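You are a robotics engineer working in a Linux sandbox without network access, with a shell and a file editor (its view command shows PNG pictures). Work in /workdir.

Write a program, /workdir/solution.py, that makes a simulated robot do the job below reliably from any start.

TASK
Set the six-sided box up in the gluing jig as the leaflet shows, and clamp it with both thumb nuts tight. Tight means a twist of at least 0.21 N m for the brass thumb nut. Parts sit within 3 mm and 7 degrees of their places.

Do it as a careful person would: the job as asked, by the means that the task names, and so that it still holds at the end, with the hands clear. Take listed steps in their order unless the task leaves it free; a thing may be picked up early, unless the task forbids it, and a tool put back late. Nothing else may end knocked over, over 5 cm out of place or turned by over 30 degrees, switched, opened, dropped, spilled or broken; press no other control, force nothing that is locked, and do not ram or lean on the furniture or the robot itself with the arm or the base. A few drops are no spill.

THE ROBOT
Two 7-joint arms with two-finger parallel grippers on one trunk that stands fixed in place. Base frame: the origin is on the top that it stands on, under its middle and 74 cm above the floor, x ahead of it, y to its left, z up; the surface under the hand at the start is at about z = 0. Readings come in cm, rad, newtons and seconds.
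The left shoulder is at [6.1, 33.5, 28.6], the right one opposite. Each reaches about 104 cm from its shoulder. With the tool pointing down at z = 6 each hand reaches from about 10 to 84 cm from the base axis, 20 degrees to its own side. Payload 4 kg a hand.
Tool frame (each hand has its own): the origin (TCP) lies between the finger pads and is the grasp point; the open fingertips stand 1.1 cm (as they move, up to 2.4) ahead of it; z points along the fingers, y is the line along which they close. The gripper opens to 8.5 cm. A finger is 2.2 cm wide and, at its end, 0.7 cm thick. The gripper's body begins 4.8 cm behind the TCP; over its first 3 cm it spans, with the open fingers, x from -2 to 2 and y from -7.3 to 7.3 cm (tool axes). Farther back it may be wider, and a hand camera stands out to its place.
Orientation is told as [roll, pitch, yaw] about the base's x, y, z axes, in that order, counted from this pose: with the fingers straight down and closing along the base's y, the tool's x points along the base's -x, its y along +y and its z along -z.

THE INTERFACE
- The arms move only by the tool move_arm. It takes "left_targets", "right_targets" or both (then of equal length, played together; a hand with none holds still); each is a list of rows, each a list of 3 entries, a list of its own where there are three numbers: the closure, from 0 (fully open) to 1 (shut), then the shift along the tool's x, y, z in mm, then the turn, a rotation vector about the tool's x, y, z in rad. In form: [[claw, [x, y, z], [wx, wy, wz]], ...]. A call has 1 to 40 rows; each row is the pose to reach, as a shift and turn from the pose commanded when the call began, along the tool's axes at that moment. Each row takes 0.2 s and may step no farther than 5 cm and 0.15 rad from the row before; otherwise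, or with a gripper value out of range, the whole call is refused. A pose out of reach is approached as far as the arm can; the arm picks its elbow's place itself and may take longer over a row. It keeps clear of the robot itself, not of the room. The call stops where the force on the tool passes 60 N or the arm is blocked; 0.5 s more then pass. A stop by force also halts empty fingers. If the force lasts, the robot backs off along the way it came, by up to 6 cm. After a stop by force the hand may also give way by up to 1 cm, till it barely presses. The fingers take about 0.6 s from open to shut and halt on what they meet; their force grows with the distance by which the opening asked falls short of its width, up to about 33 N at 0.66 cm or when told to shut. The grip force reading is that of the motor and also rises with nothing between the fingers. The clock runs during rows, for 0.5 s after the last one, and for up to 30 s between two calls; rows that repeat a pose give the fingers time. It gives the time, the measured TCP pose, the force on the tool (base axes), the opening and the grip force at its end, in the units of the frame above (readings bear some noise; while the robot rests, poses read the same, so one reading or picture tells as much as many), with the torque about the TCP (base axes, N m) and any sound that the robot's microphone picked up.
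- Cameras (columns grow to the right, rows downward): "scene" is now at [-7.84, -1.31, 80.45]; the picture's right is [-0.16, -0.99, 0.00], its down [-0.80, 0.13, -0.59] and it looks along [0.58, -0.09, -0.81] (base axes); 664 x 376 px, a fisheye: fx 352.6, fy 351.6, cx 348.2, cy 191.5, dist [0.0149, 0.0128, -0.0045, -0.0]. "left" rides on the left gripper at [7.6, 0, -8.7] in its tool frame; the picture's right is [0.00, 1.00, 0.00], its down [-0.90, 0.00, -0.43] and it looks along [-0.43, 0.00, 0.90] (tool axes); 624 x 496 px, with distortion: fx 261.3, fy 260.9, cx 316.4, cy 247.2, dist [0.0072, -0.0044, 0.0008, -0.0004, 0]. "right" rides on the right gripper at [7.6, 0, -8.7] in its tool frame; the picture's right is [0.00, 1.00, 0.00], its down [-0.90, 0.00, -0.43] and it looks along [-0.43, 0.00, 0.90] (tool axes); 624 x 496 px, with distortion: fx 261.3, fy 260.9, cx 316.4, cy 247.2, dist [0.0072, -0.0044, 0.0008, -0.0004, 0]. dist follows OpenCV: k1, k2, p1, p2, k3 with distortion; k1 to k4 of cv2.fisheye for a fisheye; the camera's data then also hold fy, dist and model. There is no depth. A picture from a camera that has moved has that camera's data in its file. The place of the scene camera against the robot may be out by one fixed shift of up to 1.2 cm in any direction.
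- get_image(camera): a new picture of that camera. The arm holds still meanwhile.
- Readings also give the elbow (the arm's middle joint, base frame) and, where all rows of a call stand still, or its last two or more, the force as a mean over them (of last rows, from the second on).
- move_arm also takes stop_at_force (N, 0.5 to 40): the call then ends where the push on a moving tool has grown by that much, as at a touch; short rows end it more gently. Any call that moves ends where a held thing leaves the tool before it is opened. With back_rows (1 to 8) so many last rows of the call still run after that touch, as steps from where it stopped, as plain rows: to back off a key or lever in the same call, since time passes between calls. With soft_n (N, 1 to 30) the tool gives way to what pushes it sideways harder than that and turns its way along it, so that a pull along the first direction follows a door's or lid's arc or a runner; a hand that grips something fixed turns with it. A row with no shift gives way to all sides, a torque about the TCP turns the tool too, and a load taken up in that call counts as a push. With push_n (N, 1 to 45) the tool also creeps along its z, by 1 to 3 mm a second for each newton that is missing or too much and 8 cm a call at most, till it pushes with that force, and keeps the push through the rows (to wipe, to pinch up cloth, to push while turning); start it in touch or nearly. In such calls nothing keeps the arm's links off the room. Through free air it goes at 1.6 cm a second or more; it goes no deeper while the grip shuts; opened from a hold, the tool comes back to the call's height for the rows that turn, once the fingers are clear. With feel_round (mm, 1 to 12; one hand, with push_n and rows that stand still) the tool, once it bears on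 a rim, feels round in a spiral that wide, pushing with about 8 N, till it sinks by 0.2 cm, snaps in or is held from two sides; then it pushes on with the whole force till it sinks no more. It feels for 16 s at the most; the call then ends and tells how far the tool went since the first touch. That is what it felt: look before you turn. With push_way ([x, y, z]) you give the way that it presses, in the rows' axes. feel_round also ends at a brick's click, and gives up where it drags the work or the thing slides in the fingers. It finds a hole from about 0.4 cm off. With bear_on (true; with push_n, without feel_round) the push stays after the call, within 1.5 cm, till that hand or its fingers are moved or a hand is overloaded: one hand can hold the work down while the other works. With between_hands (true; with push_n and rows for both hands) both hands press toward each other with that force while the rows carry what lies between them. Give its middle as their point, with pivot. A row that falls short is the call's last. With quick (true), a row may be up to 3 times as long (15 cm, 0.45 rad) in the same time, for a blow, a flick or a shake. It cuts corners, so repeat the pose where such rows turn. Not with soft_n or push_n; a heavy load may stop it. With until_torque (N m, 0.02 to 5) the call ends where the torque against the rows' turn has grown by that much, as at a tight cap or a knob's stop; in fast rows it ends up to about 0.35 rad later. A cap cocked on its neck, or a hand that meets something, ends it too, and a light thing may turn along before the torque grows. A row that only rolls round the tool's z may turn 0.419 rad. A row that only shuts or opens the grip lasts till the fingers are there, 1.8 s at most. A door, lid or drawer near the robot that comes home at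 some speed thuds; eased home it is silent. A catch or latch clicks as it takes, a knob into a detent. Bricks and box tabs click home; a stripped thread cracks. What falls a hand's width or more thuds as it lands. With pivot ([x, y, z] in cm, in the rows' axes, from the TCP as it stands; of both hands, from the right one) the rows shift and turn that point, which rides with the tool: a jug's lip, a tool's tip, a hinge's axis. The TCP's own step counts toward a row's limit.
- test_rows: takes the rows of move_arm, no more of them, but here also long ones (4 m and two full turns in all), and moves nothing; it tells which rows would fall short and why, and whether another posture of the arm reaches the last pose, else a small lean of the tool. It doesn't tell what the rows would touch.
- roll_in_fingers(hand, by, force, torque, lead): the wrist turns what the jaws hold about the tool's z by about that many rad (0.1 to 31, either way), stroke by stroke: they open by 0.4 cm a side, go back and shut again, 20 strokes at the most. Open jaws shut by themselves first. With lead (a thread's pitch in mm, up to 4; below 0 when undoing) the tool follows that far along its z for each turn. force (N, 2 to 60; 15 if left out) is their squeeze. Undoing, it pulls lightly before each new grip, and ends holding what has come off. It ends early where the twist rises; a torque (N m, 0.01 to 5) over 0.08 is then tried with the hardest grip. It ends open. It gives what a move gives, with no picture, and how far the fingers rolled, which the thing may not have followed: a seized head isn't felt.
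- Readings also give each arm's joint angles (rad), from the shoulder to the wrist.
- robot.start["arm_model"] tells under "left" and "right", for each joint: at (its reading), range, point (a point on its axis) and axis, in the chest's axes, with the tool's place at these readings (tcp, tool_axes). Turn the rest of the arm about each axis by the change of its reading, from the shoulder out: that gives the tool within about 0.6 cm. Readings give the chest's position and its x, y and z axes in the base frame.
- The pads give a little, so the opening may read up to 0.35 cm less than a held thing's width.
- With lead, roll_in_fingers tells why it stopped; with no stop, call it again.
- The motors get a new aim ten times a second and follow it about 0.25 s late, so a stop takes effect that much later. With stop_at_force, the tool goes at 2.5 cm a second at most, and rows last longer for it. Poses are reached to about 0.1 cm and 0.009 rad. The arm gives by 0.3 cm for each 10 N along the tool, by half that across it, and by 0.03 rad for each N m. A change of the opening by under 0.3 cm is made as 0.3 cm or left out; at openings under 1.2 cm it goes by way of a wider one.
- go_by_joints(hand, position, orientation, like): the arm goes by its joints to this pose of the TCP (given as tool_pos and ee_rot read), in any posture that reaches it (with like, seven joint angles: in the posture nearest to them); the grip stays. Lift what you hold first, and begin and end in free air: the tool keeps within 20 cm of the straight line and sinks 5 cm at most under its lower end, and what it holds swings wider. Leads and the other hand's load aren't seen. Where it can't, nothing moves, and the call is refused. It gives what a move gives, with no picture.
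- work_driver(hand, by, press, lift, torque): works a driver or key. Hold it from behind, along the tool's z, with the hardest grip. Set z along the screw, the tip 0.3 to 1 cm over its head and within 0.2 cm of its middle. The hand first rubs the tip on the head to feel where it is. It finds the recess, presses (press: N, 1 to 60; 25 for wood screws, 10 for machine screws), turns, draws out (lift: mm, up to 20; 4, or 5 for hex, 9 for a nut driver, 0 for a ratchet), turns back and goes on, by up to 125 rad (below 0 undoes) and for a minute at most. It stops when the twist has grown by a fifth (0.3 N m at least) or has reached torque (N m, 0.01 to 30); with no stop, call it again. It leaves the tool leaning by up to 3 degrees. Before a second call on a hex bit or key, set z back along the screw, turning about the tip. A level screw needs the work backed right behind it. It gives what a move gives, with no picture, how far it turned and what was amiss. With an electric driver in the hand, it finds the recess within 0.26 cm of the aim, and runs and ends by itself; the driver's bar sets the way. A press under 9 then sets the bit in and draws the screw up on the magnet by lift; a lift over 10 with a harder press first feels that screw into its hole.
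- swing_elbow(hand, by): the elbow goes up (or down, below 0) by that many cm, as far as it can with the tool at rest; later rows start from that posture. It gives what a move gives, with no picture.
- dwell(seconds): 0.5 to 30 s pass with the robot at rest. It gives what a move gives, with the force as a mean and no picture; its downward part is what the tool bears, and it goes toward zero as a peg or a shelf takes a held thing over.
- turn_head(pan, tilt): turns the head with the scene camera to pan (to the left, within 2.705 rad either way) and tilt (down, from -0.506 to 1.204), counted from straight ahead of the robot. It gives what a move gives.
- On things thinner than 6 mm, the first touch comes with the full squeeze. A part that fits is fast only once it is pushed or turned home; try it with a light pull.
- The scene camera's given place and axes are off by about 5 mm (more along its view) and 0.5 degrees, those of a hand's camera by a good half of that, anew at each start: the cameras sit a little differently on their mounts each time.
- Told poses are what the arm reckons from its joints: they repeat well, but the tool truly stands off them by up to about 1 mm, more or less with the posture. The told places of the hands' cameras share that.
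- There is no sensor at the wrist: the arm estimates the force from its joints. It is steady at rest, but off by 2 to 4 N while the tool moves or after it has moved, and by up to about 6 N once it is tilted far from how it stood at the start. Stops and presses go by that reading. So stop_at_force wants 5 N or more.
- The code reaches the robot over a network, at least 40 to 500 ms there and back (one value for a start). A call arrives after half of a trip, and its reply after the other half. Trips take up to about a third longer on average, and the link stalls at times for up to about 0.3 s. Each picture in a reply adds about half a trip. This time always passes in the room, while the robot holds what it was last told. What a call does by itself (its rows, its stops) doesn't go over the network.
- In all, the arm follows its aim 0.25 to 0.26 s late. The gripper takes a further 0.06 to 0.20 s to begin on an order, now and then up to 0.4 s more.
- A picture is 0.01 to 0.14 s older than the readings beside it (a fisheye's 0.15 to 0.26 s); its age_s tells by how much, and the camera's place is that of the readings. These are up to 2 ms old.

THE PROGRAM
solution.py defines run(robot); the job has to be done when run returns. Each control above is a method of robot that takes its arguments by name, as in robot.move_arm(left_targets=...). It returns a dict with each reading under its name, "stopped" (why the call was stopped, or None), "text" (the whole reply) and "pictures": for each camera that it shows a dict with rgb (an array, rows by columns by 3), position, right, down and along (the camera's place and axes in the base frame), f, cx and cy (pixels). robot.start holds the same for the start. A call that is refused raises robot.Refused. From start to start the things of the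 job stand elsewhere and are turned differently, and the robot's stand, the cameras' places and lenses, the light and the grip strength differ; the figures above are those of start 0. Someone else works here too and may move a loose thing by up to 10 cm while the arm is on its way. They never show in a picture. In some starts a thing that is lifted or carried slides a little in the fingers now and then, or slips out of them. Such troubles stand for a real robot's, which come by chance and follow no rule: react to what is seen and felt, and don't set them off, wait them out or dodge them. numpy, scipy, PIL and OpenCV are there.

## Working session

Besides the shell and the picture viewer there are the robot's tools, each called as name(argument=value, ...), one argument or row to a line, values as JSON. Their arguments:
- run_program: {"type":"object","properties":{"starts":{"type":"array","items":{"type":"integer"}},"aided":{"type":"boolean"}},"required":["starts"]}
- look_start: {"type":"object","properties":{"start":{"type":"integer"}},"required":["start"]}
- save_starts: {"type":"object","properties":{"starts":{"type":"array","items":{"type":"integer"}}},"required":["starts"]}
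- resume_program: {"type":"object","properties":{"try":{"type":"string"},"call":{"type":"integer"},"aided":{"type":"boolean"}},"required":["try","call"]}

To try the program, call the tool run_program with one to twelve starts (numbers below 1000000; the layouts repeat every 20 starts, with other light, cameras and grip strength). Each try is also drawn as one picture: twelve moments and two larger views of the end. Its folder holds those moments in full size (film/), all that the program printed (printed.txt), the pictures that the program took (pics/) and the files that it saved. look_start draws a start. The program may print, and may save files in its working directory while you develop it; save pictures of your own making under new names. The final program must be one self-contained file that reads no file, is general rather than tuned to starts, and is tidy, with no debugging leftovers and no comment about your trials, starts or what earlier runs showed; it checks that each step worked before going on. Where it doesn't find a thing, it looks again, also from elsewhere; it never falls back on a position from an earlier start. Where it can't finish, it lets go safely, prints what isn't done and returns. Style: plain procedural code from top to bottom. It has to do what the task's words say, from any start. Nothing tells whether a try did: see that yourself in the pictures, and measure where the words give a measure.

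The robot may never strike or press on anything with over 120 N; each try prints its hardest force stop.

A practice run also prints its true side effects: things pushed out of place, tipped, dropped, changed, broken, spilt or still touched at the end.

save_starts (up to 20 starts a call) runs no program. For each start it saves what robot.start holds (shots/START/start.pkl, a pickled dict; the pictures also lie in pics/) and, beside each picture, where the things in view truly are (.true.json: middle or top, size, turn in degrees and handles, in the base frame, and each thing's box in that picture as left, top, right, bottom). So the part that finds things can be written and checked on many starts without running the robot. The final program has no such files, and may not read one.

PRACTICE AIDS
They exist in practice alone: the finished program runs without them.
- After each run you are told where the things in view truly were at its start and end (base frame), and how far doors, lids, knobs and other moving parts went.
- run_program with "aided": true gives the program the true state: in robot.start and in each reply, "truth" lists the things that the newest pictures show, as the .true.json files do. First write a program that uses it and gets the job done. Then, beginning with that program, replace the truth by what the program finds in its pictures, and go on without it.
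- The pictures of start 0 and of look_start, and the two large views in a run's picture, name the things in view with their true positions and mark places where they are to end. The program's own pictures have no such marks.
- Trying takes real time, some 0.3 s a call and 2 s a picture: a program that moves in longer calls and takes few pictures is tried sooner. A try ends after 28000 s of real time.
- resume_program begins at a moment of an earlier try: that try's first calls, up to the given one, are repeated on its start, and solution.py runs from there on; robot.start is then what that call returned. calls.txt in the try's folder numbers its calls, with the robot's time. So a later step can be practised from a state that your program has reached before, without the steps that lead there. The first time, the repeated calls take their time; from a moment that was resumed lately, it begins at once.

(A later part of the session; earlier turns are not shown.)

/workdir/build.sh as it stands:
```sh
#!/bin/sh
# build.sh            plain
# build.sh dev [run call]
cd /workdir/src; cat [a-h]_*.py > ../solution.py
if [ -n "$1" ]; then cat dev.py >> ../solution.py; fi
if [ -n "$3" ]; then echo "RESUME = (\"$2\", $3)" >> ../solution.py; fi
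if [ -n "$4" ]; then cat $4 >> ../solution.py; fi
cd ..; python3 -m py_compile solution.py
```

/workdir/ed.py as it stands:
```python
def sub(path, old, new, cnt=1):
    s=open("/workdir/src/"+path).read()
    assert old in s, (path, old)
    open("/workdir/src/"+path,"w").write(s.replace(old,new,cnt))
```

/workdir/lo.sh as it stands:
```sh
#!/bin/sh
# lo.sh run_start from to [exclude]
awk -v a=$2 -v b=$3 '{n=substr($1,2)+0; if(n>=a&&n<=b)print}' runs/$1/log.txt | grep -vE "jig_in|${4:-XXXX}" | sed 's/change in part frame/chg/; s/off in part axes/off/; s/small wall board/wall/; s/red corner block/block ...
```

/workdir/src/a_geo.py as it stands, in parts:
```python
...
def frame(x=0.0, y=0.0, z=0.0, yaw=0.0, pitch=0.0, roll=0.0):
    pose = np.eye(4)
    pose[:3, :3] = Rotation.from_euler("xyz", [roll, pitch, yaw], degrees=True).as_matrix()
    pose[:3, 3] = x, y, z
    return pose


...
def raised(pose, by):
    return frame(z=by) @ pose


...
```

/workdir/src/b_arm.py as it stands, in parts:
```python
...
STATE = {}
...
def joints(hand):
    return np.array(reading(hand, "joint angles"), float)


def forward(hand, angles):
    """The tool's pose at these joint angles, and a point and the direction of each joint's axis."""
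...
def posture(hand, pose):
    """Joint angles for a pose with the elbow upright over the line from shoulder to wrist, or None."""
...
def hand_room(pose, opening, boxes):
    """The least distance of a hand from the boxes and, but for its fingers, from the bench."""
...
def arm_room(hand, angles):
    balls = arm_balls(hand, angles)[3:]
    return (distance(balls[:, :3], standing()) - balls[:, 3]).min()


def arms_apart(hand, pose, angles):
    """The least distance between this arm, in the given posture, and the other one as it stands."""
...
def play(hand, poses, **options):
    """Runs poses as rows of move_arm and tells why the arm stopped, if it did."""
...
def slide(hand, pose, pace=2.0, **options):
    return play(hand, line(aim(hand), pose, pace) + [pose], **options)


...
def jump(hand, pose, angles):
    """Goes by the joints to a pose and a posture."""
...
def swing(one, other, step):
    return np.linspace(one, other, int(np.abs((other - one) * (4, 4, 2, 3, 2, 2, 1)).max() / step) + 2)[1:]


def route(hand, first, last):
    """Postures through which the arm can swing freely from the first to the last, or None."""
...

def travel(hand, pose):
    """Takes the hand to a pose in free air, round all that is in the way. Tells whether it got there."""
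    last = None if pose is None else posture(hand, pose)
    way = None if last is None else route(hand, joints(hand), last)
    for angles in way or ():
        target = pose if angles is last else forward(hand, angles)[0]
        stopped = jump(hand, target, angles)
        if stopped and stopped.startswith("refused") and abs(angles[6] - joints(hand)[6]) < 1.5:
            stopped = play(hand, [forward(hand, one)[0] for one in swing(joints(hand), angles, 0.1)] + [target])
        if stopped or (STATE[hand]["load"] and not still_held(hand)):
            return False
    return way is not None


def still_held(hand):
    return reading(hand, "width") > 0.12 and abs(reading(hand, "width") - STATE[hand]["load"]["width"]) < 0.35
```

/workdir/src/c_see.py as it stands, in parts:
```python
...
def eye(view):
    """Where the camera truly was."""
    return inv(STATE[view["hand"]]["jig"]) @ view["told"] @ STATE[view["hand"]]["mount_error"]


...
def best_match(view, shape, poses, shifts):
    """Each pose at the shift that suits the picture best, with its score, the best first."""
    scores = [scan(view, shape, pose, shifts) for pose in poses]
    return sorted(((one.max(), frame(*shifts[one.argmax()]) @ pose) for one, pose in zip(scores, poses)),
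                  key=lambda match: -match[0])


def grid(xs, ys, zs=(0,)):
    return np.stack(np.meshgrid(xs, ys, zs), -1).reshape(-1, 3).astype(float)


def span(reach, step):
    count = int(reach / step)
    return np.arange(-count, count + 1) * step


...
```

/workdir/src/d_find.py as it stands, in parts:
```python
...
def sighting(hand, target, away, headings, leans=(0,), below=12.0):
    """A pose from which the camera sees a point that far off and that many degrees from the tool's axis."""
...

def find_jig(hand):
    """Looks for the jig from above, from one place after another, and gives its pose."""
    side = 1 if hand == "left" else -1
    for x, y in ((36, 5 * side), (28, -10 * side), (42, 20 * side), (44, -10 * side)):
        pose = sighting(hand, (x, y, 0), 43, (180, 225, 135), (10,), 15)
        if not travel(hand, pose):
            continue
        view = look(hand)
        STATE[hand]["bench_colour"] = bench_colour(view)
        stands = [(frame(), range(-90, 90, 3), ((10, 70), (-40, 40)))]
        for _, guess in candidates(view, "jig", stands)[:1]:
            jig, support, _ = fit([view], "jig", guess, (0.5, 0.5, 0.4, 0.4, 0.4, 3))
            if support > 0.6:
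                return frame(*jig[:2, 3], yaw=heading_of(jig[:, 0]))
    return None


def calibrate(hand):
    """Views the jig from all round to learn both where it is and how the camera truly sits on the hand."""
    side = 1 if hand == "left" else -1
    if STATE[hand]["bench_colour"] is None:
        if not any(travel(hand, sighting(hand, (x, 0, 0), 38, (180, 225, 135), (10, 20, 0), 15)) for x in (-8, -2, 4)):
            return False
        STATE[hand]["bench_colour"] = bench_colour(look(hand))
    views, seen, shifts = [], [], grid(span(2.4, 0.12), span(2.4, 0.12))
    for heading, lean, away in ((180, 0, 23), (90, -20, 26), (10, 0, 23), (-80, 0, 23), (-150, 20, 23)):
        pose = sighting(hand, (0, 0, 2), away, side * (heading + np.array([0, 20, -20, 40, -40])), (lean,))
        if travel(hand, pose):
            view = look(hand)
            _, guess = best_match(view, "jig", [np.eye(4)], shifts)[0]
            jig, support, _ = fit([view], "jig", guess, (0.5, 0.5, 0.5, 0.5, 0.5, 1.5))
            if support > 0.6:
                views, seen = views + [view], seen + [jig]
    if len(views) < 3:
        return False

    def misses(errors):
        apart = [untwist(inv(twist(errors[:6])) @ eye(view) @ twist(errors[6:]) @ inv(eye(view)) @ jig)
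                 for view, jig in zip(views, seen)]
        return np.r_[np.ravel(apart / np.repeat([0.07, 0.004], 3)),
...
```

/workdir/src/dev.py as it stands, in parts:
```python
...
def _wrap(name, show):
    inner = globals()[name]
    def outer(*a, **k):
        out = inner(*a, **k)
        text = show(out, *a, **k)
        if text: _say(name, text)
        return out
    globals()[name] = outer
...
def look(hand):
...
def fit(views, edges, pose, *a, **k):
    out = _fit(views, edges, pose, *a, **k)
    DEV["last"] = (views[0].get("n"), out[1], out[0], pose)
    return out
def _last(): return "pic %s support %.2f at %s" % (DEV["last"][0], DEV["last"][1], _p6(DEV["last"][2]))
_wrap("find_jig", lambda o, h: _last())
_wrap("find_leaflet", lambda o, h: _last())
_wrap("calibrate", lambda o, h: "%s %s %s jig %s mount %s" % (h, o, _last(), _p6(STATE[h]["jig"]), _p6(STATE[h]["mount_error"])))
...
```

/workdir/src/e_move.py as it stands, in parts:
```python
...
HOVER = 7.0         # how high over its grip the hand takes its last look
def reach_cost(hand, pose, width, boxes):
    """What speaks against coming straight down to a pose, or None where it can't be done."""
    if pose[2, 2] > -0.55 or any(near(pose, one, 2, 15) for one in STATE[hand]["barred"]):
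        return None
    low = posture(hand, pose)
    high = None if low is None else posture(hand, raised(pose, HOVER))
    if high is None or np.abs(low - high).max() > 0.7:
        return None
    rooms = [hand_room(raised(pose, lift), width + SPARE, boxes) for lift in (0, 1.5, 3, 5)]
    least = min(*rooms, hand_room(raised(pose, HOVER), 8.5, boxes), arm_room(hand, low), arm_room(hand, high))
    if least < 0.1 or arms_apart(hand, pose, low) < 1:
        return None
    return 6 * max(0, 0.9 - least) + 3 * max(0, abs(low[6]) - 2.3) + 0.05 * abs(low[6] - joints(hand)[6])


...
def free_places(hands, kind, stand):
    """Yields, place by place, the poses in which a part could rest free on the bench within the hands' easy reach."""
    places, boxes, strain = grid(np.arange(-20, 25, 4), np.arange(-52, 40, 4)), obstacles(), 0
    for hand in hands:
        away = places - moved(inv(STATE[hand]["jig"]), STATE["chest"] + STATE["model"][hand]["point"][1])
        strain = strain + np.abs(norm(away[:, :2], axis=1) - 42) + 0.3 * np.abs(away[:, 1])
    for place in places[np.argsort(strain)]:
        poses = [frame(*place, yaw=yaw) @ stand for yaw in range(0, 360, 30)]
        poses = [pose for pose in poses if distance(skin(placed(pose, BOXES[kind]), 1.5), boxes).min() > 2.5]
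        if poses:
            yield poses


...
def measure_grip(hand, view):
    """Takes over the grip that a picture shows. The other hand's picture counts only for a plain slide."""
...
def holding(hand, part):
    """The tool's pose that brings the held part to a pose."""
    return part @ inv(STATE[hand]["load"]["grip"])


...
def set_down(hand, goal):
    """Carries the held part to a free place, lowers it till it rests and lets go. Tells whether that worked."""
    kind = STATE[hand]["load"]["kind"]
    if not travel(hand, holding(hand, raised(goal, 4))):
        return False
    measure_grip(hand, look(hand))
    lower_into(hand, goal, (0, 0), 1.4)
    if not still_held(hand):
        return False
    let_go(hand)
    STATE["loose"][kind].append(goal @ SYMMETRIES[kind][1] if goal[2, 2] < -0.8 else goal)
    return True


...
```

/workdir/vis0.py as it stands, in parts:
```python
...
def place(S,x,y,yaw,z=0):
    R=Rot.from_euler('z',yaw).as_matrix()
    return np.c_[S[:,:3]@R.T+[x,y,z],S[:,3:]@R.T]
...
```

```bash
cd /workdir && cp -r src src_v5 && cat > x.py <<'E'
from ed import sub
sub("b_arm.py", '''def travel(hand, pose):
    """Takes the hand to a pose in free air, round all that is in the way. Tells whether it got there."""
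    last = None if pose is None else posture(hand, pose)
    way = None if last is None else route(hand, joints(hand), last)
    for angles in way or ():
        target = pose if angles is last else forward(hand, angles)[0]
        stopped = jump(hand, target, angles)
        if stopped and stopped.startswith("refused") and abs(angles[6] - joints(hand)[6]) < 1.5:
            stopped = play(hand, [forward(hand, one)[0] for one in swing(joints(hand), angles, 0.1)] + [target])
        if stopped or (STATE[hand]["load"] and not still_held(hand)):
            return False
    return way is not None
''', '''def refused(stopped):
    return bool(stopped) and stopped.startswith("refused")


def creep(hand, pose, angles):
    """Goes to a posture in short steps, by rows where need be, as long as the arm keeps to its way."""
    for step in swing(joints(hand), angles, 0.5):
        stopped = jump(hand, forward(hand, step)[0], step)
        if refused(stopped):
            stopped = slide(hand, forward(hand, step)[0])
        if stopped or np.abs(joints(hand) - step).max() > 0.3 or arm_room(hand, joints(hand)) < 1:
            return stopped or "strayed"
    return slide(hand, pose)


def travel(hand, pose):
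    """Takes the hand to a pose in free air, round all that is in the way. Tells whether it got there."""
    last = None if pose is None else posture(hand, pose)
    way = None if last is None else route(hand, joints(hand), last)
    for angles in way or ():
        target = pose if angles is last else forward(hand, angles)[0]
        stopped = jump(hand, target, angles)
        if refused(stopped):
            stopped = creep(hand, target, angles)
        if stopped or (STATE[hand]["load"] and not still_held(hand)):
            return False
    return way is not None
''')
sub("d_find.py", '''def find_jig(hand):''', '''def fit_jig(view, guess):
    """Fits the jig about a guessed pose, allowing for a camera that sits off its told place."""
    shifts = grid(span(2.1, 0.15), span(2.1, 0.15), span(1.5, 0.3))
    _, guess = best_match(view, "jig", [guess @ frame(yaw=turn) for turn in (0, -1.2, 1.2)], shifts)[0]
    return fit([view], "jig", guess, (0.5, 0.5, 0.5, 0.5, 0.5, 1.5))[:2]


def find_jig(hand):''')
sub("d_find.py", '''            jig, support, _ = fit([view], "jig", guess, (0.5, 0.5, 0.4, 0.4, 0.4, 3))
''', '''            jig, support = fit_jig(view, guess)
''')
sub("d_find.py", '''    views, seen, shifts = [], [], grid(span(2.4, 0.12), span(2.4, 0.12))
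    for heading, lean, away in ((180, 0, 23), (90, -20, 26), (10, 0, 23), (-80, 0, 23), (-150, 20, 23)):
        pose = sighting(hand, (0, 0, 2), away, side * (heading + np.array([0, 20, -20, 40, -40])), (lean,))
        if travel(hand, pose):
            view = look(hand)
            _, guess = best_match(view, "jig", [np.eye(4)], shifts)[0]
            jig, support, _ = fit([view], "jig", guess, (0.5, 0.5, 0.5, 0.5, 0.5, 1.5))
''', '''    views, seen = [], []
    for heading, lean, away in ((180, 0, 23), (90, -20, 26), (10, 0, 23), (-80, 0, 23), (-150, 20, 23),
                                (135, 10, 28), (50, -10, 28), (-40, 0, 28)):
        pose = sighting(hand, (0, 0, 2), away, side * (heading + np.array([0, 20, -20, 40, -40])), (lean,))
        if len(views) < 5 and travel(hand, pose):
            view = look(hand)
            jig, support = fit_jig(view, np.eye(4))
''')
sub("e_move.py", '''    if not travel(hand, holding(hand, raised(goal, 4))):
        return False
    measure_grip(hand, look(hand))
''', '''    if not travel(hand, holding(hand, raised(goal, 4))):
        STATE[hand]["barred"].append(holding(hand, goal))
        return False
    measure_grip(hand, look(hand))
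''')
sub("e_move.py", "np.arange(-52, 40, 4)", "np.arange(-40, 40, 4)")
sub("e_move.py", '''    least = min(*rooms, hand_room(raised(pose, HOVER), 8.5, boxes), arm_room(hand, low), arm_room(hand, high))
    if least < 0.1 or arms_apart(hand, pose, low) < 1:
        return None
    return 6 * max(0, 0.9 - least) + 3 * max(0, abs(low[6]) - 2.3) + 0.05 * abs(low[6] - joints(hand)[6])
''', '''    rooms.append(hand_room(raised(pose, HOVER), 8.5, boxes))
    for_arm = min(arm_room(hand, low), arm_room(hand, high))
    if min(rooms) < 0.1 or min(for_arm, arms_apart(hand, pose, low)) < 1:
        return None
    return (6 * max(0, 0.9 - min(rooms)) + 0.5 * max(0, 5 - for_arm) + 3 * max(0, abs(low[6]) - 2.3)
            + 0.05 * abs(low[6] - joints(hand)[6]))
''')
sub("dev.py", '''_wrap("find_leaflet"''', '''_wrap("fit_jig", lambda o, v, g: _last())
_wrap("creep", lambda o, h, *a: "%s %s" % (o, joints(h)))
_wrap("find_leaflet"''')
E
python3 x.py && ./build.sh dev 029_start51 348 && cat t3.py && ls shots | head -30
```

```text
import sys,pickle,types,time,glob,json
from dv import *
NAME={'small wall board':'wall','red corner block':'block','six-sided bottom board':'board','pressing pad':'pad','green clamp bar':'bar','brass thumb nut':'nut'}
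def truth(s):
    seen={}
    for f in glob.glob(f'shots/{s}/pics/*.true.json'):
        for t in json.load(open(f))['things']: seen[(t['name'],tuple(t['centre']))]=t
    b=[t for t in seen.values() if t['name'].startswith('six')][0]['centre']; J=frame(b[0]+4,b[1]-33.5)
    L={k:[] for k in SEATS}
    for t in seen.values():
        k=NAME.get(t['name'])
        if not k: continue
        T=inv(J)@frame(*t['centre'][:2],yaw=t['yaw'])
        L[k].append(T@{'wall':frame(z=.6),'block':frame(.52),'pad':frame(yaw=30),'board':frame(z=5.9,yaw=90,roll=90)@frame(z=-.15)}.get(k,frame()))
    return J,L
def setup(s):
    d=pickle.load(open(f'shots/{s}/start.pkl','rb')); begin(types.SimpleNamespace(start=d))
    J,L=truth(s)
    for h in OTHER: STATE[h]['jig']=J
    STATE['fixed']=JIG_BOXES+ROOM_BOXES+placed(frame(16,{18:7,4:-2,6:-2,15:-2,9:2,14:2}.get(s,0)),LEAFLET_BOXES)
    for k in L: STATE['loose'][k]=L[k]
    return J,L
def put(h,pose):
    told=STATE[h]['jig']@pose; r=STATE['reading']=dict(STATE['reading'])
    r[h+'_tool_pos']=told[:3,3]; r[h+'_ee_rot']=Rotation.from_matrix((told@DOWN)[:3,:3]).as_euler('xyz'); r[h+'_joint angles']=posture(h,pose); STATE[h]['aim']=None
def stand(h,watching):
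    side=1 if h=='left' else -1
    put(h,sighting(h,(0,0,15),32,-side*np.array([90,100,110]),(-30,),38) if watching else inv(STATE[h]['jig'])@tool_at(32,36*side,33,180))
    put(OTHER[h],inv(STATE[h]['jig'])@tool_at(32,-36*side,33,180))
if __name__=="__main__":
  for s in map(int,sys.argv[1:]):
    J,L=setup(s); t=time.time(); txt=""
    for kind in SEATS:
        txt+=" "+kind+":"
        for n,seat in enumerate(SEATS[kind]):
            if not STATE['loose'][kind]: txt+=" ?"; continue
            st=frame(yaw=30)@frame(-5.35,0,6,pitch=-52)@frame(5.3,yaw=90) if kind=="board" else seat
            h=HAND[kind]; goals=[st@u for u in SYMMETRIES[kind]]
            stand(OTHER[h], kind in("wall","board"))
            m=plan(h,STATE['loose'][kind],goals,GRIPS[kind])
            if m is None:
                m=(plan_shift(h,kind,goals) or plan_shift(OTHER[h],kind,goals)) if kind in SHIFTING_GRIPS else None
                p=m['part'] if m else STATE['loose'][kind][0]; txt+=" %s(%.0f,%.0f,%.0f)"%("S%s%.1f"%(m['hand'][0],m['cost']) if m else "XXX",*(J@p)[:2,3],np.degrees(np.arctan2(p[1,0],p[0,0])))
            else:
                p=m['part']; txt+=" %.1f"%m['cost']
            forget(kind,p); STATE['seated'][kind][n]=seat
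    print(s,"(%.0f,%.0f)"%tuple(J[:2,3]),txt,"t=%.0f"%(time.time()-t),flush=True)
0
1
10
11
12
13
14
15
16
17
18
19
2
3
4
5
6
7
8
9
```

resume_program(
  try="029_start51",
  call=348,
  aided=true,
)

```text
start 51: the program ran to its end; ended at 1792 s after 263 calls; force stops 0; side effects: none; picture: runs/031_start51/film.png
truly, at the start (base frame, cm): small wall board middle [31.0, 28.5, 2.9], turned -90.0 degrees; small wall board middle [34.6, 28.5, 2.9], turned -90.0 degrees; small wall board middle [38.2, 28.5, 2.9], turned -90.0 degrees; small wall board middle [41.8, 28.5, 2.9], turned -90.0 degrees; small wall board middle [45.4, 28.5, 2.9], turned -90.0 degrees; small wall board middle [49.0, 28.5, 2.9], turned -90.0 degrees; red corner block middle [15.7, 10.9, 2.8], turned 90.0 degrees; red corner block middle [49.1, 5.6, 2.8], turned -55.0 degrees; red corner block middle [39.8, -8.8, 2.8], turned -88.0 degrees; red corner block middle [21.3, -36.0, 2.8], turned -50.0 degrees; red corner block middle [24.5, -9.2, 2.8], turned 16.0 degrees; red corner block middle [18.4, -1.9, 2.8], turned -122.0 degrees; six-sided bottom board middle [33.0, 42.5, 5.9], turned -180.0 degrees; pressing pad middle [52.6, 42.6, 1.5], turned 21.0 degrees; green clamp bar middle [46.8, -21.9, 0.7], turned -29.0 degrees; brass thumb nut middle [31.2, -35.6, 0.9], turned 31.0 degrees
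truly, at the end (base frame, cm): small wall board middle [37.0, 3.9, 3.4], turned 0.0 degrees; small wall board middle [32.5, 6.4, 3.4], turned -60.0 degrees; red corner block middle [40.4, 3.0, 4.0], turned -60.0 degrees; red corner block middle [43.9, 9.0, 4.0], turned 0.0 degrees; red corner block middle [30.1, 9.0, 4.0], turned 179.0 degrees; red corner block middle [33.6, 3.0, 4.0], turned -120.0 degrees; red corner block middle [40.4, 15.0, 4.0], turned 60.0 degrees; red corner block middle [33.6, 14.9, 4.0], turned 120.0 degrees; six-sided bottom board middle [37.0, 9.0, 5.8], turned 30.0 degrees; pressing pad middle [37.0, 9.0, 7.4], turned -30.0 degrees; green clamp bar middle [37.0, 9.0, 9.6], turned 90.0 degrees; brass thumb nut middle [37.0, -0.8, 11.1], turned 117.0 degrees; brass thumb nut middle [37.0, 18.8, 11.1], turned -122.0 degrees; small iron weight middle [41.5, 56.1, 2.2], turned -90.0 degrees; brass spacer middle [31.5, 59.6, 1.9], turned -90.0 degrees; grey floor board middle [51.5, 60.0, 6.1], turned 0.0 degrees
The box is set up and both nuts are tight.
```

```bash
cd /workdir && ./lo.sh 031_start51 340 480 "hardest|measure_grip|TRUE"; (timeout 560 python3 t3.py 0 1 2 3 4 5 6 7 8 9 > v/t3a.txt &  timeout 560 python3 t3.py 10 11 12 13 14 15 16 17 18 19 > v/t3b.txt; wait); cat v/t3a.txt v/t3b.txt
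```

```text
[348] MARK set_part block 5
[349] plan_shift block right cost 3.4 goal (12.00 -40.00 5.50 | 180.0 0 -120.0)
[353] look_again block pic 1 sup 0.76 at (14.20 -47.89 1.33 | 90.2 0.4 21.8) -> (14.20 -47.89 1.33 | 90.2 0.4 21.8) moved 0.02 0.9
[359] pick right block True width 2.81 part (14.19 -47.87 1.33 | 91.0 0 21.8) grip (-0.50 1.36 0.98 | -180.0 -42.0 90.0)
[360] go_by_joints right (14.07 -49.05 19.00 | -179.4 47.5 111.8) [2.1, -1.8, 0] [0, 0.28, -0.1] 2.81 refused: it found no way there; nothing moved 
[373] creep None [ 0.53  0.28  0.04  2.33 -1.72 -0.6   0.86]
[378] lower_into True off (-0.03 -0.04 -0.17 | 0.6 -0.1 0) force [1.0, -3.0, 6.4]
[380] set_down True
[383] look_again block pic 4 sup 0.35 at (11.68 -39.27 0.00 | 0 0.1 155.3) -> (12.05 -39.92 -0.00 | 0 0.1 -115.9) moved 0.09 4.2
[389] pick right block True width 2.59 part (12.00 -40.00 0.00 | 0 0 -120.0) grip (-0.96 0.00 5.91 | 0 -20.0 0)
[394] lower_into True off (0.09 -0.01 -0.01 | -0.1 -0.3 0) force [2.7, -4.6, 4.9]
[394] insert True
[398] check_seat block True pic 6 sup 0.65 at (3.71 -6.52 1.40 | -0.5 -3.3 -60.1) off (0.10 -0.04 0.20 | -0.5 -3.3 -0.1)
[398] MARK set_board
[403] look_again board pic 7 sup 0.54 at (-4.01 33.50 5.90 | 89.7 0.1 91.8) -> (-4.16 33.49 5.91 | 90.0 0.1 90.0) moved 0.02 0
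[409] pick left board True width 0.29 part (-4.18 33.50 5.91 | 90.0 0 90.0) grip (0.00 5.94 0.15 | 90.0 0 180.0)
[425] MARK set_part pad 0
[428] look_again pad pic 13 sup 0.78 at (15.52 33.52 -0.10 | -0.2 0 51.7) -> (15.53 33.52 -0.09 | -0.2 0 51.0) moved 0.07 0.7
[434] pick left pad False width 4.96 part (15.53 33.53 -0.02 | -0.2 0.1 51.6) grip (0.00 0.00 3.52 | 0 0 180.0)
[434] MARK search pad
[439] spot pic 15 pad (7.82 33.91 -0.06 | -0.2 0.1 52.1)
[441] look_again pad pic 16 sup 0.86 at (7.78 33.94 -0.13 | -0.3 0.2 51.8) -> (7.78 33.94 -0.13 | -0.3 0.2 51.7) moved 0.08 0.4
[447] pick left pad True width 3.55 part (7.82 33.91 -0.06 | -0.2 0.1 52.1) grip (0.00 0.00 3.52 | 0 0 60.0)
[453] lower_into True off (0.03 0.04 -0.06 | 0 -0.2 0.1) force [-1.2, -0.6, 1.6]
[453] insert True
[457] check_seat pad True pic 18 sup 0.96 at (0.02 0.02 5.90 | -0.3 -0.2 -0.1) off (0.02 0.02 -0.10 | -0.3 -0.2 -0.1)
[457] MARK set_part bar 0
[460] look_again bar pic 19 sup 0.25 at (9.58 -31.27 0.00 | -0.1 0 154.2) -> (9.80 -30.89 0.00 | -0.1 0.1 151.2) moved 0.09 0.1
[466] pick right bar True width 2.59 part (9.83 -30.80 -0.00 | -0.1 0 151.1) grip (-1.92 0.00 2.81 | 0 -10.0 0)
[472] lower_into True off (-0.00 0.02 0.03 | 0 -0.2 -0.1) force [0.6, -0.8, 1.3]
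[472] insert True
[476] check_seat bar True pic 21 sup 0.76 at (0.04 0.08 8.87 | 0.2 -0.2 -90.0) off (-0.08 0.04 -0.03 | 0.2 -0.2 0)
[476] MARK set_nut 0
[477] plan_shift nut right cost 0.5 goal (12.00 -40.00 0.00 | 0 0 0)
[479] look_again nut pic 22 sup 0.84 at (-5.92 -44.56 -0.00 | 0 0 3.1) -> (-5.92 -44.56 -0.00 | 0 0 3.1) moved 0.08 3.4
0 (37,-6)  wall: 1.3 4.9 1.4 1.3 4.9 1.4 block: 0.9 3.4 3.4 0.9 3.3 4.7 board: 0.1 pad: 0.0 bar: 2.1 nut: 0.1 ? t=17
1 (32,-6)  wall: 1.3 5.0 1.4 1.3 4.9 1.4 block: 0.8 3.4 3.4 0.9 Sr0.5(26,-24,76) Sr1.0(25,-38,-3) board: 0.1 pad: 0.0 bar: 2.1 nut: 0.0 ? t=18
2 (37,-1)  wall: 1.3 4.9 1.4 1.3 4.9 1.4 block: 0.9 4.0 3.4 0.9 3.3 Sr1.0(27,-39,-85) board: 0.1 pad: 0.0 bar: 2.1 nut: 0.0 ? t=17
3 (37,-1)  wall: 1.3 4.9 1.4 1.3 4.9 1.4 block: 0.9 3.7 3.4 0.9 3.5 5.2 board: 0.1 pad: 0.0 bar: 2.0 nut: 0.1 ? t=14
4 (32,9)  wall: 1.4 7.4 1.4 1.3 4.8 1.4 block: 0.9 3.5 3.4 0.9 3.3 3.5 board: 0.1 pad: 0.0 bar: 2.6 nut: 0.1 ? t=11
5 (37,9)  wall: 1.4 7.4 1.4 1.3 4.9 1.4 block: 0.9 3.4 3.4 0.9 3.3 5.9 board: 0.1 pad: 0.0 bar: 2.6 nut: Sr1.5(12,-20,-53) ? t=16
6 (37,4)  wall: 1.3 4.9 1.4 1.3 4.9 1.4 block: 0.9 4.5 3.4 0.9 3.4 Sr2.0(15,-30,-25) board: 0.1 pad: 0.0 bar: 2.0 nut: 0.1 ? t=16
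7 (27,-11)  wall: 1.3 7.4 1.3 1.6 4.9 1.4 block: 0.9 5.7 3.5 Sr5.5(7,-12,-105) ? ? board: 2.5 pad: 0.0 bar: 2.0 nut: ? ? t=12
8 (37,4)  wall: 1.3 4.9 1.4 1.3 4.9 1.4 block: 0.9 3.8 3.4 0.9 4.1 Sr1.0(25,-28,72) board: 0.1 pad: 0.0 bar: 2.1 nut: 0.0 ? t=15
9 (32,9)  wall: 1.4 7.4 1.4 1.3 4.8 1.4 block: 0.9 3.4 3.4 0.9 3.3 3.4 board: 0.1 pad: 0.0 bar: 2.0 nut: Sr0.5(26,-36,19) ? t=15
10 (37,-1)  wall: 1.3 4.9 1.4 1.3 4.9 1.4 block: 0.9 4.0 3.4 2.0 3.5 Sr2.5(16,-36,45) board: 0.1 pad: 0.0 bar: 2.1 nut: Sr1.5(18,-25,125) ? t=21
11 (37,9)  wall: 1.4 7.4 1.4 1.3 4.9 1.4 block: 0.9 3.4 3.4 0.9 Sr1.5(16,11,90) Sr2.0(22,-36,-50) board: 0.1 pad: 0.0 bar: 2.0 nut: Sr0.5(31,-36,31) ? t=24
12 (37,-1)  wall: 1.3 4.9 1.4 1.3 4.9 1.4 block: 0.9 4.0 3.4 0.9 5.8 Sr0.5(29,-42,-40) board: 0.1 pad: 0.0 bar: 2.0 nut: Sr0.5(29,-33,132) ? t=19
13 (37,-1)  wall: 1.3 4.9 1.4 1.3 4.9 1.4 block: 0.9 3.4 3.4 1.1 Sr0.5(22,-48,-21) Sr1.1(65,-31,-174) board: 0.1 pad: 0.0 bar: 2.0 nut: 0.1 ? t=17
14 (37,-6)  wall: 1.3 4.9 1.4 1.3 4.9 1.4 block: 0.9 3.4 3.4 1.1 Sr2.0(22,-27,49) Sr2.5(13,-39,-145) board: 0.1 pad: 0.0 bar: 2.1 nut: 0.1 ? t=14
15 (32,4)  wall: 1.3 4.8 1.4 1.3 4.9 1.4 block: 0.9 3.4 3.4 0.9 3.3 3.4 board: 0.1 pad: 0.0 bar: 2.0 nut: Sr2.0(6,-23,177) ? t=17
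16 (27,-1)  wall: 1.3 6.3 1.4 1.3 4.9 1.4 block: 0.9 5.3 3.5 0.9 Sr0.0(43,-31,-140) Sr2.5(12,-2,41) board: 4.5 pad: 0.0 bar: 3.0 nut: Sr2.0(14,-30,131) ? t=18
17 (37,-1)  wall: 1.3 4.9 1.4 1.3 4.9 1.4 block: 0.9 4.0 Sr0.5(27,-21,29) 2.0 Sr2.0(15,-34,-175) Sr2.0(11,-21,147) board: 0.1 pad: 0.0 bar: 2.0 nut: 0.1 ? t=23
18 (37,-1)  wall: 1.3 4.9 1.4 1.3 4.9 1.4 block: 0.8 4.0 3.4 0.9 3.3 3.4 board: 0.1 pad: 0.0 bar: 2.0 nut: Sr1.0(20,-19,-70) ? t=17
19 (37,-11)  wall: 1.3 4.9 1.4 1.3 4.9 1.4 block: 0.8 3.4 3.4 0.9 7.5 Sr0.0(34,-37,-19) board: 0.1 pad: 0.0 bar: 2.0 nut: 2.3 ? t=18
```

```bash
cd /workdir && ./build.sh dev && tail -3 solution.py
```

```text
            return number in STATE["seated"][kind] or inner(*a)
        return outer
    globals()[_n] = _skipping(globals()[_n], _k)
```

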